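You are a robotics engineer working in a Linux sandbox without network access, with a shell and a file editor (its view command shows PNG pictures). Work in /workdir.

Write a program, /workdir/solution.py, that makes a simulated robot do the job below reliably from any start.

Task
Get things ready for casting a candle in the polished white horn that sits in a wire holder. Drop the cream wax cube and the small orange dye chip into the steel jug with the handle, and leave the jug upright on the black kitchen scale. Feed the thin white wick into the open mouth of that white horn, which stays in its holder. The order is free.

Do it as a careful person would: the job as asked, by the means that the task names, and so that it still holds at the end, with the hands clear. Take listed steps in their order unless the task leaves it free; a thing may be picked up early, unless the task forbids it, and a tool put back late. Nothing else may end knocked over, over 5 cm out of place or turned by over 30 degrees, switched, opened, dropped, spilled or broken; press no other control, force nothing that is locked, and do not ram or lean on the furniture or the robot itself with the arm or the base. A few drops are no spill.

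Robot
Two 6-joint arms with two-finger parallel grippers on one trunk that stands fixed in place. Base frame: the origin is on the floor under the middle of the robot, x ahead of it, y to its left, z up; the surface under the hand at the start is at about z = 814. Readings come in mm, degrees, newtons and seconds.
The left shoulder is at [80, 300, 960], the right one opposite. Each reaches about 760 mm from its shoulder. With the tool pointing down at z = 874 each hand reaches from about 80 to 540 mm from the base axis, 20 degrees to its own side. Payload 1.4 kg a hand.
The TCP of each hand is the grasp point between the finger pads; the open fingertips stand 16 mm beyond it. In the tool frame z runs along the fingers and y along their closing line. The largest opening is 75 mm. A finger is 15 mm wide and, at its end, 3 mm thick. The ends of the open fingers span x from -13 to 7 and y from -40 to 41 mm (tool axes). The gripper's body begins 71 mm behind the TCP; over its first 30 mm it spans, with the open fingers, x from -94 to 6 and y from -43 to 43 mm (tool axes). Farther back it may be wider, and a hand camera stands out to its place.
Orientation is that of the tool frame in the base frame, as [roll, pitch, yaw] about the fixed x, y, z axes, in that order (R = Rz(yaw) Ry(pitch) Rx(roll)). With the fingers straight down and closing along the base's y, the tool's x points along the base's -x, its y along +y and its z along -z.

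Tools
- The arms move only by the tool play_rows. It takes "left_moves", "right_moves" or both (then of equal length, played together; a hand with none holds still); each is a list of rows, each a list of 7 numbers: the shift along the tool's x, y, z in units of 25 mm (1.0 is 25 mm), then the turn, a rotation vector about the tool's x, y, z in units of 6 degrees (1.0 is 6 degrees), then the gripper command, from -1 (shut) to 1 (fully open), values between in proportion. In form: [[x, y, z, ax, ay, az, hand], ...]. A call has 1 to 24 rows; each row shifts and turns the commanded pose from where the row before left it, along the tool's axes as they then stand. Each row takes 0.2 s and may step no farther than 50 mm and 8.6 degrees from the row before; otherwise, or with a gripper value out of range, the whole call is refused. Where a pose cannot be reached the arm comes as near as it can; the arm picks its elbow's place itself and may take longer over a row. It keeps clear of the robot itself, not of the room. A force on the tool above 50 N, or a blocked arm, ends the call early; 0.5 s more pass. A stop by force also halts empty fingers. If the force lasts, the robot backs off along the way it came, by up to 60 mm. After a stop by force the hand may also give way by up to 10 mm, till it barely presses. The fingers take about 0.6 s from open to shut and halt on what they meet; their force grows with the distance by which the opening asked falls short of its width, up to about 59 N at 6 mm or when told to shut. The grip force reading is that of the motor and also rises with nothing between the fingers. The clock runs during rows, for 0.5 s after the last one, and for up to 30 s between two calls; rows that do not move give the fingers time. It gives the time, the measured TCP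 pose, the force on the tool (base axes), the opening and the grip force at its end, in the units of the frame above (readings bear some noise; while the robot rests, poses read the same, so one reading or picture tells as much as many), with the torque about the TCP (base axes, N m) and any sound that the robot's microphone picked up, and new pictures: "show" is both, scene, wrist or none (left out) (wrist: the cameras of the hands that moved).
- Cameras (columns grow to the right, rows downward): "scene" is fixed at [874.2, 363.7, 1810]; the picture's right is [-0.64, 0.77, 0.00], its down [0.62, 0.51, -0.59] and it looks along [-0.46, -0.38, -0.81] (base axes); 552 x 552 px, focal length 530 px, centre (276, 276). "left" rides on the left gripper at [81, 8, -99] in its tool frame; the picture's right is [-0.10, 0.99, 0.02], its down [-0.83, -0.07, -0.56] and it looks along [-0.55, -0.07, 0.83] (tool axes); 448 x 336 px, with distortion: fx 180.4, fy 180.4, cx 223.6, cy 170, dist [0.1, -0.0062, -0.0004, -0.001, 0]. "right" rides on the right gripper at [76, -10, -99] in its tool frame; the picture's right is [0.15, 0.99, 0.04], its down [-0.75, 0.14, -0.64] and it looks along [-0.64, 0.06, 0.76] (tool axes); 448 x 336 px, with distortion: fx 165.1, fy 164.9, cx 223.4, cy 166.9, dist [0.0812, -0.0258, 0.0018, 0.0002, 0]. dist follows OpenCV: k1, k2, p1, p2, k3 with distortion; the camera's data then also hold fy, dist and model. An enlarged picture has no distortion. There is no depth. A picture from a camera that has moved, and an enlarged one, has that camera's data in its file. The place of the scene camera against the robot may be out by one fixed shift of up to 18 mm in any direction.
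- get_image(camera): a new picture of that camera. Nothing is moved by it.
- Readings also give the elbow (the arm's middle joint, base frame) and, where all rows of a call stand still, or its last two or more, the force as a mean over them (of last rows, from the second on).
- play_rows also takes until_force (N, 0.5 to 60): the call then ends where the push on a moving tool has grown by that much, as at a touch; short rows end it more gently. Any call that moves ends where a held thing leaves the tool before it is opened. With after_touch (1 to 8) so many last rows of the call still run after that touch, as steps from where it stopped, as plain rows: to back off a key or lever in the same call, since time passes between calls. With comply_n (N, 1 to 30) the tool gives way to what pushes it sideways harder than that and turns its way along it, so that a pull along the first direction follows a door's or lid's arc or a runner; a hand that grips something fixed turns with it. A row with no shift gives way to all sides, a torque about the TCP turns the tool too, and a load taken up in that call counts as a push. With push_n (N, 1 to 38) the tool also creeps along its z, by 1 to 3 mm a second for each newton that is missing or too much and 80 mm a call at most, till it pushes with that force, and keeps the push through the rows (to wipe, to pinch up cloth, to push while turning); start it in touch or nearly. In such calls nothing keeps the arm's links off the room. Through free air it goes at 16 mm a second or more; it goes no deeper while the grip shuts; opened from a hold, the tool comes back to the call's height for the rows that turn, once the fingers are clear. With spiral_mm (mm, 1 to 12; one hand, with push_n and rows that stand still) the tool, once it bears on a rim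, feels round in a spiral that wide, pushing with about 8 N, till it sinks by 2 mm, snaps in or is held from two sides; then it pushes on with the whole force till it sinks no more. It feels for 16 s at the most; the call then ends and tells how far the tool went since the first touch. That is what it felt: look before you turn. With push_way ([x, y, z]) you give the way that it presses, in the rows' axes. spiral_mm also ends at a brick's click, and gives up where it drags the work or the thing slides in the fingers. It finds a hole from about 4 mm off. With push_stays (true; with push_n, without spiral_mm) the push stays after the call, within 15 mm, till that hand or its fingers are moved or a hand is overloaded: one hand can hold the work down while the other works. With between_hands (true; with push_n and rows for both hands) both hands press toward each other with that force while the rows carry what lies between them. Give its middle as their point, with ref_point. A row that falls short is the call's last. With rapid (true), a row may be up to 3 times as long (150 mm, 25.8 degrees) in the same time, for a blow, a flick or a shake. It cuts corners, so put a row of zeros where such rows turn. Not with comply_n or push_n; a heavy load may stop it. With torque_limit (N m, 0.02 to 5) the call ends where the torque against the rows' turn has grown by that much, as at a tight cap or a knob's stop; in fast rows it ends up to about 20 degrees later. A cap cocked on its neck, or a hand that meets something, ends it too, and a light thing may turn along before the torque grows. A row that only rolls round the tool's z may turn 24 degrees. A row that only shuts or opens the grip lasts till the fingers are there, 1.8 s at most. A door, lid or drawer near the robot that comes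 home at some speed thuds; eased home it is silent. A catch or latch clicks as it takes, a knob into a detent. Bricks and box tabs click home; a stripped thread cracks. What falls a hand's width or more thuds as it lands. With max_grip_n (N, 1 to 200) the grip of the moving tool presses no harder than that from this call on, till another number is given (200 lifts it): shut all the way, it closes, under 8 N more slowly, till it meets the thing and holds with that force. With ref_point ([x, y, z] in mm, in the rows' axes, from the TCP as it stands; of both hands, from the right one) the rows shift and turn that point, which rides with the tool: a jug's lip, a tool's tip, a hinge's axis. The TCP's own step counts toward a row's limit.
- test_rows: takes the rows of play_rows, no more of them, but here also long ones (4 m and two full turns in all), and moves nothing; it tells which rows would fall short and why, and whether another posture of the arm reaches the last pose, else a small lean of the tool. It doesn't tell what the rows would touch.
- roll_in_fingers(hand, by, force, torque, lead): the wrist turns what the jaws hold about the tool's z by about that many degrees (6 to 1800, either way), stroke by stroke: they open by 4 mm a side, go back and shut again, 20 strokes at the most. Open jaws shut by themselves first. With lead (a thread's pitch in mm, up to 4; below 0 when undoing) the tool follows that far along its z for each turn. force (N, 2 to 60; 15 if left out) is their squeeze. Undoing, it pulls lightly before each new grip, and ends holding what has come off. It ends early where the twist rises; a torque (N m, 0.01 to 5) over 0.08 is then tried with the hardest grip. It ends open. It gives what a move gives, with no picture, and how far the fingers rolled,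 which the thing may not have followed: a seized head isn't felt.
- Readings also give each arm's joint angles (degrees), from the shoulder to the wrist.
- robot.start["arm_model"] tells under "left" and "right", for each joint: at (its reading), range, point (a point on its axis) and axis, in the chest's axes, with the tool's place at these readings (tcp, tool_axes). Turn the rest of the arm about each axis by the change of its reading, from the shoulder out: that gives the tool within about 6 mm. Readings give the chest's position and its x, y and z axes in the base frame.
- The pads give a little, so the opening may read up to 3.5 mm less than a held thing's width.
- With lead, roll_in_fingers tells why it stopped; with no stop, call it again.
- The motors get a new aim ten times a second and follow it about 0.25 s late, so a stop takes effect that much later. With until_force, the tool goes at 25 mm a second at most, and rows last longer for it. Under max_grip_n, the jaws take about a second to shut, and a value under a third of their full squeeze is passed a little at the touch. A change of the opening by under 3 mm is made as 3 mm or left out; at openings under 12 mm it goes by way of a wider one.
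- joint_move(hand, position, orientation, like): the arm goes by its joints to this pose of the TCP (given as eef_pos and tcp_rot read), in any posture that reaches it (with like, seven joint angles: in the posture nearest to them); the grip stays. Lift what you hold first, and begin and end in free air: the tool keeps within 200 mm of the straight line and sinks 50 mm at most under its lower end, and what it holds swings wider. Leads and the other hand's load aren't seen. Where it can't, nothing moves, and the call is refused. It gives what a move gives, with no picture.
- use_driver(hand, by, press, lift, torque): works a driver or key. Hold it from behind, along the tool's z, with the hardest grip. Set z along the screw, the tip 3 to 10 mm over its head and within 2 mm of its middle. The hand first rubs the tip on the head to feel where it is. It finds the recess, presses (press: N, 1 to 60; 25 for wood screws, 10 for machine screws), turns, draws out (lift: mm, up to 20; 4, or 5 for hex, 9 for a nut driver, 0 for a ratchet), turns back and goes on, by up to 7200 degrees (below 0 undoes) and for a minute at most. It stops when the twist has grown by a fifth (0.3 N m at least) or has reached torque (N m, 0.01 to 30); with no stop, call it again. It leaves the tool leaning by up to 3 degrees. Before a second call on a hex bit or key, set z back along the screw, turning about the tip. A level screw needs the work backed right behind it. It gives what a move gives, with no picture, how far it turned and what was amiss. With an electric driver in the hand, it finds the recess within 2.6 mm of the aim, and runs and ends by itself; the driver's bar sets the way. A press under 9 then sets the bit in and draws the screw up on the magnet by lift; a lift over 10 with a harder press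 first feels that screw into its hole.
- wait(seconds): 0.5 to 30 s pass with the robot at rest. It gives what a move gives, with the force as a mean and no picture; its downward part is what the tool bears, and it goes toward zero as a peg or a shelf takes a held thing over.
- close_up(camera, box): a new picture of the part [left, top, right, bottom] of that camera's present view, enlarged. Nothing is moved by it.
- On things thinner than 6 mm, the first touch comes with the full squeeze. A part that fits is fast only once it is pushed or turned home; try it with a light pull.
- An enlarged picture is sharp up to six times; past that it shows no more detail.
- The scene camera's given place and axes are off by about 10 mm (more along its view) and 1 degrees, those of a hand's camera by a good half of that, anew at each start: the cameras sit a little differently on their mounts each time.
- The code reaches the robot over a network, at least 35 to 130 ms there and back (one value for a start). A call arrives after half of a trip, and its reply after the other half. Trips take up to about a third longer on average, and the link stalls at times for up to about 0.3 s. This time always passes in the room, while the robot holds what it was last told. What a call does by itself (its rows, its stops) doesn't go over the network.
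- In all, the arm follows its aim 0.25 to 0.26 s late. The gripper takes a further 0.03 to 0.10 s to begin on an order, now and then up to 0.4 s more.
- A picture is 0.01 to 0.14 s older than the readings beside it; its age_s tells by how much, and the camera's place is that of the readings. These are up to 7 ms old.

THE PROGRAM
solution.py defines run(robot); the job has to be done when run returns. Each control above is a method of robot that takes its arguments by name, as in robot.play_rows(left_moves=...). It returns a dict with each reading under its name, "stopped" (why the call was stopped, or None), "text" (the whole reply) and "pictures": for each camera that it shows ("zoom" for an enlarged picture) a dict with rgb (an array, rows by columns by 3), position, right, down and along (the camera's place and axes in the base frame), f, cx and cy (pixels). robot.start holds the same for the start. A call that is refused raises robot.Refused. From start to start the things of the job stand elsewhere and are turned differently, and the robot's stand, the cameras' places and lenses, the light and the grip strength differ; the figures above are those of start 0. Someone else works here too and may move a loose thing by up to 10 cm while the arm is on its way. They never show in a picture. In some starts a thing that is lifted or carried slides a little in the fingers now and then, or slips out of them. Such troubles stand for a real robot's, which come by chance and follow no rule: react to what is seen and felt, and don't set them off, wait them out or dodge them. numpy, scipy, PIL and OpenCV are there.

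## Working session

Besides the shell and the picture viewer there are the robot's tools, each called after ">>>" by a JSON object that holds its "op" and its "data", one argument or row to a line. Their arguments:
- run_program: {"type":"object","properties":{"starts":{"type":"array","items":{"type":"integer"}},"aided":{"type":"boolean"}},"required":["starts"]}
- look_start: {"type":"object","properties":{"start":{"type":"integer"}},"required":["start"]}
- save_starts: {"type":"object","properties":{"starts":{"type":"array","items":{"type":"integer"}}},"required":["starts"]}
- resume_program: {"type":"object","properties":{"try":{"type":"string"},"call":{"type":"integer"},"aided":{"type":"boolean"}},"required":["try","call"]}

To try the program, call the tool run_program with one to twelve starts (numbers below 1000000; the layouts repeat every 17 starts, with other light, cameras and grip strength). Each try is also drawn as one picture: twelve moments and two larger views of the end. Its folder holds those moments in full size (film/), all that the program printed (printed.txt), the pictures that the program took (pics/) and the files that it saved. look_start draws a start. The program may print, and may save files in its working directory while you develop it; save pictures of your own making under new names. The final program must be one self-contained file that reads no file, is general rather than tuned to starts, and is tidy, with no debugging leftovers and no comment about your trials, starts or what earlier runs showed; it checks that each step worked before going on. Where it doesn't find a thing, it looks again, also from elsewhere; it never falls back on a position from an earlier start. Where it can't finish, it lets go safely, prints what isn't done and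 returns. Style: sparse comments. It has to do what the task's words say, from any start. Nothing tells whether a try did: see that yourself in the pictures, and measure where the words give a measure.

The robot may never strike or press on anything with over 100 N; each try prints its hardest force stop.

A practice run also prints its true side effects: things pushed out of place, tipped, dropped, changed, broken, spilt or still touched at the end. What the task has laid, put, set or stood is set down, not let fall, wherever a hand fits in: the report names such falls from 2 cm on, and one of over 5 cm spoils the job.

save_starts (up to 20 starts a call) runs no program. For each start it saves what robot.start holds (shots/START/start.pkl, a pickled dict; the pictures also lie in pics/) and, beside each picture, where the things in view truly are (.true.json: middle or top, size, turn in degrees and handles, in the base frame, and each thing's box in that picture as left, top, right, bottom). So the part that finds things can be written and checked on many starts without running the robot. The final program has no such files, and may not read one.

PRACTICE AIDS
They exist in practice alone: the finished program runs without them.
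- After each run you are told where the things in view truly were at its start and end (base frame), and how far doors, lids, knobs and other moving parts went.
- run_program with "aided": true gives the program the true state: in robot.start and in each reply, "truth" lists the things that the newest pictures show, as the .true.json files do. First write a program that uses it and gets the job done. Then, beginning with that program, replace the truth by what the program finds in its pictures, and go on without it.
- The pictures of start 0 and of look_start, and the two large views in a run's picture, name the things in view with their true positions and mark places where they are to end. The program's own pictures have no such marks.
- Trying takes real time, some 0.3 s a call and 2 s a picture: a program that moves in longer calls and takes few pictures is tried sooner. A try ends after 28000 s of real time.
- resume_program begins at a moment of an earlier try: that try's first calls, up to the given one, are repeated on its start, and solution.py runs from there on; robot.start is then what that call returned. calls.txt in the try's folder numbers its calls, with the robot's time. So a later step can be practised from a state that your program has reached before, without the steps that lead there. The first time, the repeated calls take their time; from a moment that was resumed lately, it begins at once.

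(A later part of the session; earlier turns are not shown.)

>>> {"op": "run_program", "data": {
  "starts": [5100,7005,9114,12345,20404,31115,42013,53319,64608],
  "aided": false
}}

```text
start 5100: the program ran to its end; ended at 192 s after 153 calls; force stops 0; side effects: none; picture: runs/024_start5100/film.png
truly, at the start (base frame, mm): wax cube middle [528.0, -94.0, 827.0], turned 95.0 degrees; big wax jug middle [381.0, 222.0, 877.0], turned 32.0 degrees; dye chip middle [354.0, 27.0, 819.0], turned -167.0 degrees; kitchen scale pan top [498.0, -264.0, 832.0], turned -66.0 degrees; tabbed wick middle [586.0, -122.0, 866.0], turned -102.0 degrees; polished horn middle [755.0, -25.0, 953.0], turned -14.0 degrees; kitchen scale tare button middle [429.0, -352.0, 833.0], slid to -0.0 (shut 0.0, open 2.0); kitchen scale middle [482.0, -271.0, 823.0], turned -66.0 degrees; dye tray middle [527.0, 173.0, 818.0], turned -126.0 degrees; stirring stick middle [565.0, 486.0, 817.0], turned -68.0 degrees; slotted wick bar middle [623.0, -326.0, 817.0], turned -87.0 degrees; slotted wick bar middle [613.0, -207.0, 817.0], turned -82.0 degrees; lighter button middle [661.0, -301.0, 837.0], slid to -0.0 (shut 0.0, open 6.0); lighter safety slide middle [663.0, -274.0, 836.0], slid to -0.0 (shut 0.0, open 6.0); long lighter middle [661.0, -316.0, 824.0], turned -93.0 degrees; wax tray middle [723.0, 156.0, 823.0], turned -91.0 degrees
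truly, at the end (base frame, mm): wax cube middle [489.0, -242.0, 849.0], turned -63.0 degrees; big wax jug middle [515.0, -267.0, 895.0], turned -6.0 degrees; dye chip middle [511.0, -289.0, 841.0], turned 128.0 degrees; kitchen scale pan top [498.0, -264.0, 832.0], turned -66.0 degrees; tabbed wick middle [666.0, 3.0, 998.0], turned -59.0 degrees; polished horn middle [755.0, -25.0, 953.0], turned -14.0 degrees; kitchen scale tare button middle [429.0, -352.0, 833.0], slid to -0.0 (shut 0.0, open 2.0); kitchen scale middle [482.0, -271.0, 823.0], turned -66.0 degrees; dye tray middle [527.0, 173.0, 818.0], turned -126.0 degrees; stirring stick middle [565.0, 486.0, 817.0], turned -68.0 degrees; cow horn middle [401.0, -665.0, 832.0], turned -99.0 degrees; slotted wick bar middle [623.0, -326.0, 817.0], turned -87.0 degrees; lighter button middle [661.0, -301.0, 837.0], slid to -0.0 (shut 0.0, open 6.0); slotted wick bar middle [613.0, -207.0, 817.0], turned -82.0 degrees; lighter safety slide middle [663.0, -274.0, 836.0], slid to -0.0 (shut 0.0, open 6.0); long lighter middle [661.0, -316.0, 824.0], turned -93.0 degrees
truly, parts that move: kitchen scale tare button slides from 0 (shut) to 2 (open) mm: -0 at the start, -0 to -0 on the way, -0 at the end; lighter button slides from 0 (shut) to 6 (open) mm: -0 at the start, -0 to -0 on the way, -0 at the end; lighter safety slide slides from 0 (shut) to 6 (open) mm: -0 at the start, -0 to -0 on the way, -0 at the end
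Done.

start 7005: the program ran to its end; ended at 196 s after 155 calls; force stops 0; side effects: none; picture: runs/024_start7005/film.png
truly, at the start (base frame, mm): wax cube middle [475.0, -39.0, 847.0], turned -13.0 degrees; big wax jug middle [395.0, 144.0, 898.0], turned 136.0 degrees; dye chip middle [514.0, 41.0, 839.0], turned -120.0 degrees; kitchen scale pan top [402.0, -294.0, 852.0], turned -105.0 degrees; tabbed wick middle [541.0, -162.0, 887.0], turned -101.0 degrees; polished horn middle [746.0, -120.0, 975.0], turned -16.0 degrees; kitchen scale middle [385.0, -289.0, 843.0], turned -105.0 degrees; kitchen scale tare button middle [291.0, -320.0, 853.0], slid to -0.0 (shut 0.0, open 2.0); slotted wick bar middle [554.0, -252.0, 837.0], turned 87.0 degrees; slotted wick bar middle [535.0, -404.0, 837.0], turned -67.0 degrees; funnel middle [485.0, 339.0, 895.0], turned -89.0 degrees; lighter button middle [594.0, -294.0, 858.0], slid to -0.0 (shut 0.0, open 6.0); lighter safety slide middle [597.0, -267.0, 856.0], slid to -0.0 (shut 0.0, open 6.0); long lighter middle [592.0, -309.0, 844.0], turned -96.0 degrees; candle snuffer middle [643.0, -352.0, 852.0], turned -96.0 degrees; dye tray middle [565.0, 205.0, 838.0], turned -85.0 degrees
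truly, at the end (base frame, mm): big wax jug middle [414.0, -268.0, 916.0], turned 58.0 degrees; kitchen scale pan top [402.0, -294.0, 852.0], turned -105.0 degrees; tabbed wick middle [656.0, -90.0, 1022.0], turned -84.0 degrees; polished horn middle [746.0, -120.0, 975.0], turned -16.0 degrees; kitchen scale tare button middle [291.0, -320.0, 853.0], slid to -0.0 (shut 0.0, open 2.0); funnel middle [485.0, 339.0, 895.0], turned -89.0 degrees; kitchen scale middle [385.0, -289.0, 843.0], turned -105.0 degrees; oil bottle cap middle [439.0, -577.0, 974.0], turned 146.0 degrees; linseed oil bottle middle [439.0, -577.0, 906.0], turned 146.0 degrees; slotted wick bar middle [535.0, -404.0, 837.0], turned -67.0 degrees; slotted wick bar middle [554.0, -252.0, 837.0], turned 87.0 degrees; lighter button middle [594.0, -294.0, 858.0], slid to -0.0 (shut 0.0, open 6.0); lighter safety slide middle [597.0, -267.0, 856.0], slid to -0.0 (shut 0.0, open 6.0); dye tray middle [565.0, 205.0, 838.0], turned -85.0 degrees; long lighter middle [592.0, -309.0, 844.0], turned -96.0 degrees; cow horn middle [255.0, -671.0, 852.0], turned -110.0 degrees
truly, parts that move: kitchen scale tare button slides from 0 (shut) to 2 (open) mm: -0 at the start, -0 to -0 on the way, -0 at the end; lighter button slides from 0 (shut) to 6 (open) mm: -0 at the start, -0 to -0 on the way, -0 at the end; lighter safety slide slides from 0 (shut) to 6 (open) mm: -0 at the start, -0 to -0 on the way, -0 at the end
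Done.

start 9114: the program ran to its end; ended at 231 s after 202 calls; force stops 0; side effects: none; picture: runs/024_start9114/film.png
truly, at the start (base frame, mm): wax cube middle [480.0, 32.0, 806.0], turned 11.0 degrees; big wax jug middle [406.0, 165.0, 855.0], turned -52.0 degrees; dye chip middle [380.0, 43.0, 798.0], turned -122.0 degrees; kitchen scale pan top [435.0, -207.0, 810.0], turned -108.0 degrees; tabbed wick middle [541.0, -120.0, 844.0], turned -104.0 degrees; polished horn middle [710.0, -55.0, 929.0], turned -18.0 degrees; kitchen scale tare button middle [327.0, -226.0, 811.0], slid to -0.0 (shut 0.0, open 2.0); kitchen scale middle [419.0, -202.0, 802.0], turned -108.0 degrees; linseed oil bottle middle [416.0, -438.0, 863.0], turned -5.0 degrees; oil bottle cap middle [416.0, -438.0, 927.0], turned -5.0 degrees; funnel middle [446.0, 420.0, 852.0], turned -159.0 degrees; slotted wick bar middle [535.0, -369.0, 796.0], turned -78.0 degrees; slotted wick bar middle [554.0, -193.0, 796.0], turned -94.0 degrees; dye tray middle [566.0, 218.0, 797.0], turned -144.0 degrees; lighter button middle [601.0, -236.0, 816.0], slid to -0.0 (shut 0.0, open 6.0); lighter safety slide middle [604.0, -210.0, 815.0], slid to -0.0 (shut 0.0, open 6.0)
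truly, at the end (base frame, mm): wax cube middle [437.0, -226.0, 827.0], turned -79.0 degrees; big wax jug middle [429.0, -227.0, 872.0], turned -109.0 degrees; kitchen scale pan top [435.0, -207.0, 810.0], turned -108.0 degrees; tabbed wick middle [623.0, -32.0, 974.0], turned -78.0 degrees; polished horn middle [710.0, -55.0, 929.0], turned -18.0 degrees; oil bottle cap middle [416.0, -438.0, 927.0], turned -5.0 degrees; linseed oil bottle middle [416.0, -438.0, 863.0], turned -5.0 degrees; funnel middle [446.0, 420.0, 852.0], turned -159.0 degrees; kitchen scale tare button middle [327.0, -226.0, 811.0], slid to -0.0 (shut 0.0, open 2.0); kitchen scale middle [419.0, -202.0, 802.0], turned -108.0 degrees; slotted wick bar middle [535.0, -369.0, 796.0], turned -78.0 degrees; lighter button middle [601.0, -236.0, 816.0], slid to -0.0 (shut 0.0, open 6.0); slotted wick bar middle [554.0, -193.0, 796.0], turned -94.0 degrees; lighter safety slide middle [604.0, -210.0, 815.0], slid to -0.0 (shut 0.0, open 6.0); dye tray middle [566.0, 218.0, 797.0], turned -144.0 degrees; candle snuffer middle [635.0, -332.0, 811.0], turned -97.0 degrees
truly, parts that move: kitchen scale tare button slides from 0 (shut) to 2 (open) mm: -0 at the start, -0 to -0 on the way, -0 at the end; lighter button slides from 0 (shut) to 6 (open) mm: -0 at the start, -0 to -0 on the way, -0 at the end; lighter safety slide slides from 0 (shut) to 6 (open) mm: -0 at the start, -0 to -0 on the way, -0 at the end
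Looking again: the fingers met something by the jug
Done.

start 12345: the program ran to its end; ended at 270 s after 219 calls; force stops 0; side effects: none; picture: runs/024_start12345/film.png
truly, at the start (base frame, mm): wax cube middle [456.0, 29.0, 822.0], turned 132.0 degrees; big wax jug middle [485.0, 202.0, 872.0], turned 120.0 degrees; dye chip middle [417.0, -78.0, 814.0], turned -69.0 degrees; kitchen scale pan top [441.0, -218.0, 826.0], turned -113.0 degrees; tabbed wick middle [583.0, -91.0, 860.0], turned -112.0 degrees; polished horn middle [780.0, -58.0, 946.0], turned -20.0 degrees; kitchen scale middle [425.0, -211.0, 818.0], turned -113.0 degrees; kitchen scale tare button middle [330.0, -227.0, 827.0], slid to -0.0 (shut 0.0, open 2.0); slotted wick bar middle [562.0, -315.0, 812.0], turned -116.0 degrees; funnel middle [484.0, -492.0, 869.0], turned 111.0 degrees; lighter button middle [626.0, -271.0, 832.0], slid to -0.0 (shut 0.0, open 6.0); slotted wick bar middle [591.0, -189.0, 812.0], turned -94.0 degrees; dye tray middle [611.0, 232.0, 813.0], turned -62.0 degrees; lighter safety slide middle [629.0, -245.0, 831.0], slid to -0.0 (shut 0.0, open 6.0); long lighter middle [624.0, -286.0, 819.0], turned -96.0 degrees; cow horn middle [297.0, -593.0, 827.0], turned -110.0 degrees
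truly, at the end (base frame, mm): big wax jug middle [446.0, -196.0, 889.0], turned 66.0 degrees; kitchen scale pan top [441.0, -218.0, 826.0], turned -113.0 degrees; tabbed wick middle [692.0, -28.0, 992.0], turned -99.0 degrees; polished horn middle [780.0, -58.0, 946.0], turned -20.0 degrees; kitchen scale tare button middle [330.0, -227.0, 827.0], slid to -0.0 (shut 0.0, open 2.0); funnel middle [484.0, -492.0, 869.0], turned 111.0 degrees; kitchen scale middle [425.0, -211.0, 818.0], turned -113.0 degrees; cow horn middle [297.0, -593.0, 827.0], turned -110.0 degrees; slotted wick bar middle [562.0, -315.0, 812.0], turned -116.0 degrees; lighter button middle [626.0, -271.0, 832.0], slid to -0.0 (shut 0.0, open 6.0); dye tray middle [611.0, 232.0, 813.0], turned -62.0 degrees; lighter safety slide middle [629.0, -245.0, 831.0], slid to -0.0 (shut 0.0, open 6.0); slotted wick bar middle [591.0, -189.0, 812.0], turned -94.0 degrees; long lighter middle [624.0, -286.0, 819.0], turned -96.0 degrees; stirring stick middle [609.0, 551.0, 812.0], turned -118.0 degrees
truly, parts that move: kitchen scale tare button slides from 0 (shut) to 2 (open) mm: -0 at the start, -0 to -0 on the way, -0 at the end; lighter button slides from 0 (shut) to 6 (open) mm: -0 at the start, -0 to -0 on the way, -0 at the end; lighter safety slide slides from 0 (shut) to 6 (open) mm: -0 at the start, -0 to -0 on the way, -0 at the end
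Done.

start 20404: the program ran to its end; ended at 182 s after 147 calls; force stops 0; side effects: none; picture: runs/024_start20404/film.png
truly, at the start (base frame, mm): wax cube middle [316.0, 60.0, 804.0], turned -157.0 degrees; big wax jug middle [411.0, 139.0, 853.0], turned 112.0 degrees; dye chip middle [387.0, -34.0, 796.0], turned -10.0 degrees; kitchen scale pan top [452.0, -161.0, 808.0], turned -65.0 degrees; tabbed wick middle [573.0, -42.0, 841.0], turned -98.0 degrees; polished horn middle [727.0, 61.0, 926.0], turned 12.0 degrees; kitchen scale tare button middle [386.0, -248.0, 809.0], slid to -0.0 (shut 0.0, open 2.0); kitchen scale middle [437.0, -168.0, 800.0], turned -65.0 degrees; dye tray middle [530.0, 208.0, 795.0], turned -108.0 degrees; funnel middle [551.0, -451.0, 849.0], turned -80.0 degrees; slotted wick bar middle [594.0, -259.0, 794.0], turned -71.0 degrees; cow horn middle [395.0, -560.0, 809.0], turned -98.0 degrees; lighter button middle [635.0, -174.0, 814.0], slid to -0.0 (shut 0.0, open 6.0); slotted wick bar middle [589.0, -111.0, 794.0], turned -81.0 degrees; lighter safety slide middle [632.0, -148.0, 812.0], slid to -0.0 (shut 0.0, open 6.0); long lighter middle [637.0, -188.0, 801.0], turned -84.0 degrees
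truly, at the end (base frame, mm): wax cube middle [453.0, -132.0, 826.0], turned -172.0 degrees; big wax jug middle [464.0, -142.0, 869.0], turned 51.0 degrees; dye chip middle [448.0, -171.0, 817.0], turned -88.0 degrees; kitchen scale pan top [452.0, -161.0, 808.0], turned -65.0 degrees; tabbed wick middle [638.0, 44.0, 970.0], turned -118.0 degrees; polished horn middle [727.0, 62.0, 926.0], turned 12.0 degrees; kitchen scale tare button middle [386.0, -248.0, 809.0], slid to -0.0 (shut 0.0, open 2.0); cow horn middle [395.0, -560.0, 809.0], turned -98.0 degrees; funnel middle [551.0, -451.0, 849.0], turned -80.0 degrees; kitchen scale middle [437.0, -168.0, 800.0], turned -65.0 degrees; dye tray middle [530.0, 208.0, 795.0], turned -108.0 degrees; slotted wick bar middle [594.0, -259.0, 794.0], turned -71.0 degrees; stirring stick middle [467.0, 599.0, 794.0], turned -55.0 degrees; lighter button middle [635.0, -174.0, 814.0], slid to -0.0 (shut 0.0, open 6.0); lighter safety slide middle [632.0, -148.0, 812.0], slid to -0.0 (shut 0.0, open 6.0); slotted wick bar middle [589.0, -111.0, 794.0], turned -81.0 degrees
truly, parts that move: kitchen scale tare button slides from 0 (shut) to 2 (open) mm: -0 at the start, -0 to -0 on the way, -0 at the end; lighter button slides from 0 (shut) to 6 (open) mm: -0 at the start, -0 to -0 on the way, -0 at the end; lighter safety slide slides from 0 (shut) to 6 (open) mm: -0 at the start, -0 to -0 on the way, -0 at the end
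Done.

start 31115: the program ran to its end; ended at 191 s after 151 calls; force stops 0; side effects: none; picture: runs/024_start31115/film.png
truly, at the start (base frame, mm): wax cube middle [407.0, 34.0, 790.0], turned -170.0 degrees; big wax jug middle [357.0, 267.0, 839.0], turned -151.0 degrees; dye chip middle [443.0, 209.0, 782.0], turned -175.0 degrees; kitchen scale pan top [483.0, -78.0, 794.0], turned -84.0 degrees; tabbed wick middle [584.0, 18.0, 827.0], turned -82.0 degrees; polished horn middle [742.0, 103.0, 911.0], turned 22.0 degrees; dye tray middle [523.0, 279.0, 781.0], turned -25.0 degrees; cow horn middle [423.0, -505.0, 795.0], turned -97.0 degrees; kitchen scale tare button middle [393.0, -138.0, 795.0], slid to -0.0 (shut 0.0, open 2.0); wax tray middle [693.0, 331.0, 786.0], turned -83.0 degrees; slotted wick bar middle [583.0, -225.0, 780.0], turned -114.0 degrees; funnel middle [401.0, 501.0, 835.0], turned -108.0 degrees; kitchen scale middle [467.0, -80.0, 786.0], turned -84.0 degrees; stirring stick middle [521.0, 595.0, 780.0], turned -86.0 degrees; oak horn stand middle [738.0, 101.0, 868.0], turned 22.0 degrees; lighter button middle [658.0, -117.0, 800.0], slid to -0.0 (shut 0.0, open 6.0)
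truly, at the end (base frame, mm): wax cube middle [488.0, -80.0, 811.0], turned -162.0 degrees; big wax jug middle [460.0, -70.0, 855.0], turned 159.0 degrees; kitchen scale pan top [483.0, -78.0, 794.0], turned -84.0 degrees; tabbed wick middle [657.0, 73.0, 956.0], turned -74.0 degrees; polished horn middle [742.0, 103.0, 911.0], turned 22.0 degrees; funnel middle [401.0, 501.0, 835.0], turned -108.0 degrees; cow horn middle [423.0, -505.0, 795.0], turned -97.0 degrees; dye tray middle [523.0, 279.0, 781.0], turned -25.0 degrees; kitchen scale tare button middle [393.0, -138.0, 795.0], slid to -0.0 (shut 0.0, open 2.0); slotted wick bar middle [583.0, -225.0, 780.0], turned -114.0 degrees; kitchen scale middle [467.0, -80.0, 786.0], turned -84.0 degrees; stirring stick middle [521.0, 595.0, 780.0], turned -86.0 degrees
truly, parts that move: kitchen scale tare button slides from 0 (shut) to 2 (open) mm: -0 at the start, -0 to -0 on the way, -0 at the end; lighter button slides from 0 (shut) to 6 (open) mm: -0 at the start, -0 to -0 on the way, -0 at the end; lighter safety slide slides from 0 (shut) to 6 (open) mm: -0 at the start, -0 to -0 on the way, -0 at the end
Done.

start 42013: the program ran to its end; ended at 174 s after 152 calls; force stops 0; side effects: none; picture: runs/024_start42013/film.png
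truly, at the start (base frame, mm): wax cube middle [327.0, 52.0, 832.0], turned -39.0 degrees; big wax jug middle [389.0, 206.0, 883.0], turned -8.0 degrees; dye chip middle [548.0, 71.0, 824.0], turned 115.0 degrees; kitchen scale pan top [438.0, -173.0, 837.0], turned -99.0 degrees; tabbed wick middle [586.0, -28.0, 871.0], turned -104.0 degrees; polished horn middle [734.0, 56.0, 959.0], turned -9.0 degrees; dye tray middle [534.0, 254.0, 823.0], turned -63.0 degrees; linseed oil bottle middle [439.0, 387.0, 890.0], turned -172.0 degrees; kitchen scale tare button middle [331.0, -209.0, 838.0], slid to -0.0 (shut 0.0, open 2.0); oil bottle cap middle [439.0, 387.0, 957.0], turned -172.0 degrees; kitchen scale middle [421.0, -170.0, 828.0], turned -99.0 degrees; funnel middle [506.0, -413.0, 879.0], turned -63.0 degrees; slotted wick bar middle [559.0, -274.0, 822.0], turned -140.0 degrees; wax tray middle [691.0, 329.0, 828.0], turned -65.0 degrees; cow horn middle [362.0, -574.0, 837.0], turned -101.0 degrees; lighter button middle [633.0, -186.0, 842.0], slid to -0.0 (shut 0.0, open 6.0)
truly, at the end (base frame, mm): wax cube middle [452.0, -187.0, 854.0], turned -36.0 degrees; big wax jug middle [458.0, -185.0, 900.0], turned -29.0 degrees; dye chip middle [412.0, -149.0, 848.0], turned 40.0 degrees; kitchen scale pan top [438.0, -173.0, 837.0], turned -99.0 degrees; tabbed wick middle [641.0, 73.0, 1005.0], turned -108.0 degrees; polished horn middle [734.0, 56.0, 959.0], turned -9.0 degrees; oil bottle cap middle [439.0, 387.0, 957.0], turned -172.0 degrees; linseed oil bottle middle [439.0, 387.0, 890.0], turned -172.0 degrees; funnel middle [506.0, -413.0, 879.0], turned -63.0 degrees; kitchen scale tare button middle [331.0, -209.0, 838.0], slid to -0.0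 (shut 0.0, open 2.0); cow horn middle [362.0, -574.0, 837.0], turned -101.0 degrees; kitchen scale middle [421.0, -170.0, 828.0], turned -99.0 degrees; dye tray middle [534.0, 254.0, 823.0], turned -63.0 degrees; slotted wick bar middle [559.0, -274.0, 822.0], turned -140.0 degrees; stirring stick middle [516.0, 577.0, 822.0], turned -87.0 degrees; lighter button middle [633.0, -186.0, 842.0], slid to -0.0 (shut 0.0, open 6.0)
truly, parts that move: kitchen scale tare button slides from 0 (shut) to 2 (open) mm: -0 at the start, -0 to -0 on the way, -0 at the end; lighter button slides from 0 (shut) to 6 (open) mm: -0 at the start, -0 to -0 on the way, -0 at the end; lighter safety slide slides from 0 (shut) to 6 (open) mm: -0 at the start, -0 to -0 on the way, -0 at the end
Done.

start 53319: the program ran to its end; ended at 231 s after 182 calls; force stops 0; side effects: none; picture: runs/024_start53319/film.png
truly, at the start (base frame, mm): wax cube middle [420.0, -21.0, 812.0], turned -68.0 degrees; big wax jug middle [483.0, 286.0, 863.0], turned 151.0 degrees; dye chip middle [544.0, 92.0, 804.0], turned 135.0 degrees; kitchen scale pan top [537.0, -118.0, 817.0], turned -79.0 degrees; tabbed wick middle [651.0, -20.0, 851.0], turned -104.0 degrees; polished horn middle [817.0, 11.0, 938.0], turned 6.0 degrees; kitchen scale tare button middle [451.0, -189.0, 818.0], slid to -0.0 (shut 0.0, open 2.0); funnel middle [510.0, -387.0, 859.0], turned -176.0 degrees; cow horn middle [381.0, -537.0, 817.0], turned -108.0 degrees; kitchen scale middle [521.0, -122.0, 808.0], turned -79.0 degrees; linseed oil bottle middle [583.0, 442.0, 870.0], turned -175.0 degrees; oil bottle cap middle [583.0, 442.0, 936.0], turned -175.0 degrees; dye tray middle [649.0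, 274.0, 804.0], turned -95.0 degrees; slotted wick bar middle [650.0, -252.0, 802.0], turned -102.0 degrees; slotted wick bar middle [663.0, -121.0, 802.0], turned -92.0 degrees; lighter button middle [706.0, -180.0, 823.0], slid to -0.0 (shut 0.0, open 6.0)
truly, at the end (base frame, mm): wax cube middle [549.0, -117.0, 834.0], turned -13.0 degrees; big wax jug middle [518.0, -102.0, 880.0], turned 142.0 degrees; dye chip middle [499.0, -119.0, 826.0], turned -159.0 degrees; kitchen scale pan top [537.0, -118.0, 817.0], turned -79.0 degrees; tabbed wick middle [727.0, -5.0, 983.0], turned -115.0 degrees; polished horn middle [817.0, 11.0, 938.0], turned 6.0 degrees; oil bottle cap middle [583.0, 442.0, 936.0], turned -175.0 degrees; cow horn middle [381.0, -537.0, 817.0], turned -108.0 degrees; funnel middle [510.0, -387.0, 859.0], turned -176.0 degrees; linseed oil bottle middle [583.0, 442.0, 870.0], turned -175.0 degrees; kitchen scale tare button middle [451.0, -189.0, 818.0], slid to -0.0 (shut 0.0, open 2.0); kitchen scale middle [521.0, -122.0, 808.0], turned -79.0 degrees; dye tray middle [649.0, 274.0, 804.0], turned -95.0 degrees; slotted wick bar middle [650.0, -252.0, 802.0], turned -102.0 degrees
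truly, parts that move: kitchen scale tare button slides from 0 (shut) to 2 (open) mm: -0 at the start, -0 to -0 on the way, -0 at the end; lighter button slides from 0 (shut) to 6 (open) mm: -0 at the start, -0 to -0 on the way, -0 at the end; lighter safety slide slides from 0 (shut) to 6 (open) mm: -0 at the start, -0 to -0 on the way, -0 at the end
Done.

start 64608: the program ran to its end; ended at 242 s after 180 calls; force stops 0; side effects: none; picture: runs/024_start64608/film.png
truly, at the start (base frame, mm): wax cube middle [370.0, -62.0, 831.0], turned -24.0 degrees; big wax jug middle [474.0, 279.0, 881.0], turned -68.0 degrees; dye chip middle [483.0, -28.0, 823.0], turned -12.0 degrees; kitchen scale pan top [449.0, -205.0, 836.0], turned -97.0 degrees; tabbed wick middle [570.0, -59.0, 870.0], turned -92.0 degrees; polished horn middle [773.0, 29.0, 957.0], turned -4.0 degrees; kitchen scale tare button middle [344.0, -245.0, 837.0], slid to -0.0 (shut 0.0, open 2.0); kitchen scale middle [432.0, -203.0, 827.0], turned -97.0 degrees; slotted wick bar middle [584.0, -323.0, 821.0], turned -133.0 degrees; slotted wick bar middle [581.0, -147.0, 821.0], turned 102.0 degrees; cow horn middle [367.0, -595.0, 836.0], turned -102.0 degrees; dye tray middle [564.0, 232.0, 822.0], turned -93.0 degrees; lighter safety slide middle [677.0, -166.0, 840.0], slid to -0.0 (shut 0.0, open 6.0); long lighter middle [672.0, -207.0, 828.0], turned -97.0 degrees; linseed oil bottle middle [568.0, 113.0, 889.0], turned -59.0 degrees; oil bottle cap middle [568.0, 113.0, 955.0], turned -59.0 degrees
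truly, at the end (base frame, mm): wax cube middle [459.0, -225.0, 853.0], turned 8.0 degrees; big wax jug middle [436.0, -217.0, 899.0], turned -140.0 degrees; dye chip middle [433.0, -200.0, 845.0], turned -70.0 degrees; kitchen scale pan top [449.0, -205.0, 836.0], turned -97.0 degrees; tabbed wick middle [680.0, 41.0, 1002.0], turned -78.0 degrees; polished horn middle [773.0, 29.0, 957.0], turned -4.0 degrees; kitchen scale tare button middle [344.0, -245.0, 837.0], slid to -0.0 (shut 0.0, open 2.0); kitchen scale middle [432.0, -203.0, 827.0], turned -97.0 degrees; cow horn middle [367.0, -595.0, 836.0], turned -102.0 degrees; oil bottle cap middle [568.0, 113.0, 955.0], turned -59.0 degrees; slotted wick bar middle [584.0, -323.0, 821.0], turned -133.0 degrees; dye tray middle [564.0, 232.0, 822.0], turned -93.0 degrees; linseed oil bottle middle [568.0, 113.0, 889.0], turned -59.0 degrees; slotted wick bar middle [581.0, -147.0, 821.0], turned 102.0 degrees; stirring stick middle [573.0, 565.0, 821.0], turned -53.0 degrees; lighter button middle [674.0, -193.0, 842.0], slid to -0.0 (shut 0.0, open 6.0)
truly, parts that move: kitchen scale tare button slides from 0 (shut) to 2 (open) mm: -0 at the start, -0 to -0 on the way, -0 at the end; lighter safety slide slides from 0 (shut) to 6 (open) mm: -0 at the start, -0 to -0 on the way, -0 at the end; lighter button slides from 0 (shut) to 6 (open) mm: -0 at the start, -0 to -0 on the way, -0 at the end
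Done.
```

```bash
python3 -c "print([n%17 for n in [5100, 7005, 9114, 12345, 20404, 31115, 42013, 53319, 64608]]); print([(n//17*17+k) for n,k in zip([75000,86000,97000,108000,219000,330000,441000,552000,663000,774000],[9,10,11,12,13,14,15,16,7,8])])"
```

```text
[0, 1, 2, 3, 4, 5, 6, 7, 8]
[74996, 85996, 96996, 107996, 219007, 330001, 441012, 552006, 663007, 774001]
```

```bash
cd /workdir; r=runs/024_start9114; awk '{printf "%s:%s%s ", $1, $2, substr($4,1,1)}' $r/calls.txt | cut -c 900-1700; echo; ls $r/pics | grep png | tr '\n' ' ' | cut -c 700-1300; ls $r/film
```

```text
4c 102:118.8p 103:120.5p 104:121.7p 105:123.7p 106:123.7c 107:123.8c 108:123.9c 109:127.7p 110:129.0p 111:130.8p 112:130.9c 113:131.0c 114:131.0c 115:136.8p 116:136.9c 117:137.0c 118:137.0c 119:139.2p 120:140.8p 121:141.7p 122:141.8c 123:141.9c 124:142.0c 125:144.0p 126:144.9p 127:145.9p 128:146.9p 129:148.6p 130:153.6p 131:154.8p 132:158.4p 133:158.4g 134:158.5c 135:158.6c 136:158.6g 137:158.8c 138:158.8c 139:158.9c 140:161.5p 141:161.6g 142:161.7c 143:161.7c 144:161.8g 145:161.9c 146:161.9c 147:162.0c 148:164.6p 149:164.6g 150:164.7c 151:164.8c 152:164.8g 153:164.9c 154:165.0c 155:165.0c 156:168.6p 157:168.7g 158:168.8g 159:168.8c 160:172.5p 161:172.6g 162:172.7g 163:172.8c 164:172.9g 165:184.8p 166:186.4p 167:186.5c 168:186.6c 169:186.7c 170:192.8p 171:192.9c 172:193.0c 173:193.0c 174:19

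9_zoom.png 102_zoom.png 103_zoom.png 104_zoom.png 107_zoom.png 108_zoom.png 109_zoom.png 116_zoom.png 117_zoom.png 118_zoom.png 124_zoom.png 125_zoom.png 126_zoom.png 131_zoom.png 132_zoom.png 133_zoom.png 135_zoom.png 136_zoom.png 137_zoom.png 142_zoom.png 143_zoom.png 144_zoom.png 155_left.png 156_zoom.png 157_zoom.png 158_right.png 159_zoom.png 160_zoom.png 161_zoom.png 163_left.png 164_zoom.png 165_zoom.png 166_right.png 167_zoom.png 168_zoom.png 169_zoom.png 172_left.png 173_zoom.png 174_zoom.png 175_right.png 176_zoom.png 177_zoom.png 178_zoom.png 180_left.png 181_right.png 182_zoom.png 1
00_0s.png
01_20s.png
02_38s.png
03_57s.png
04_73s.png
05_90s.png
06_103s.png
07_124s.png
08_147s.png
09_173s.png
10_195s.png
11_231s.png
```

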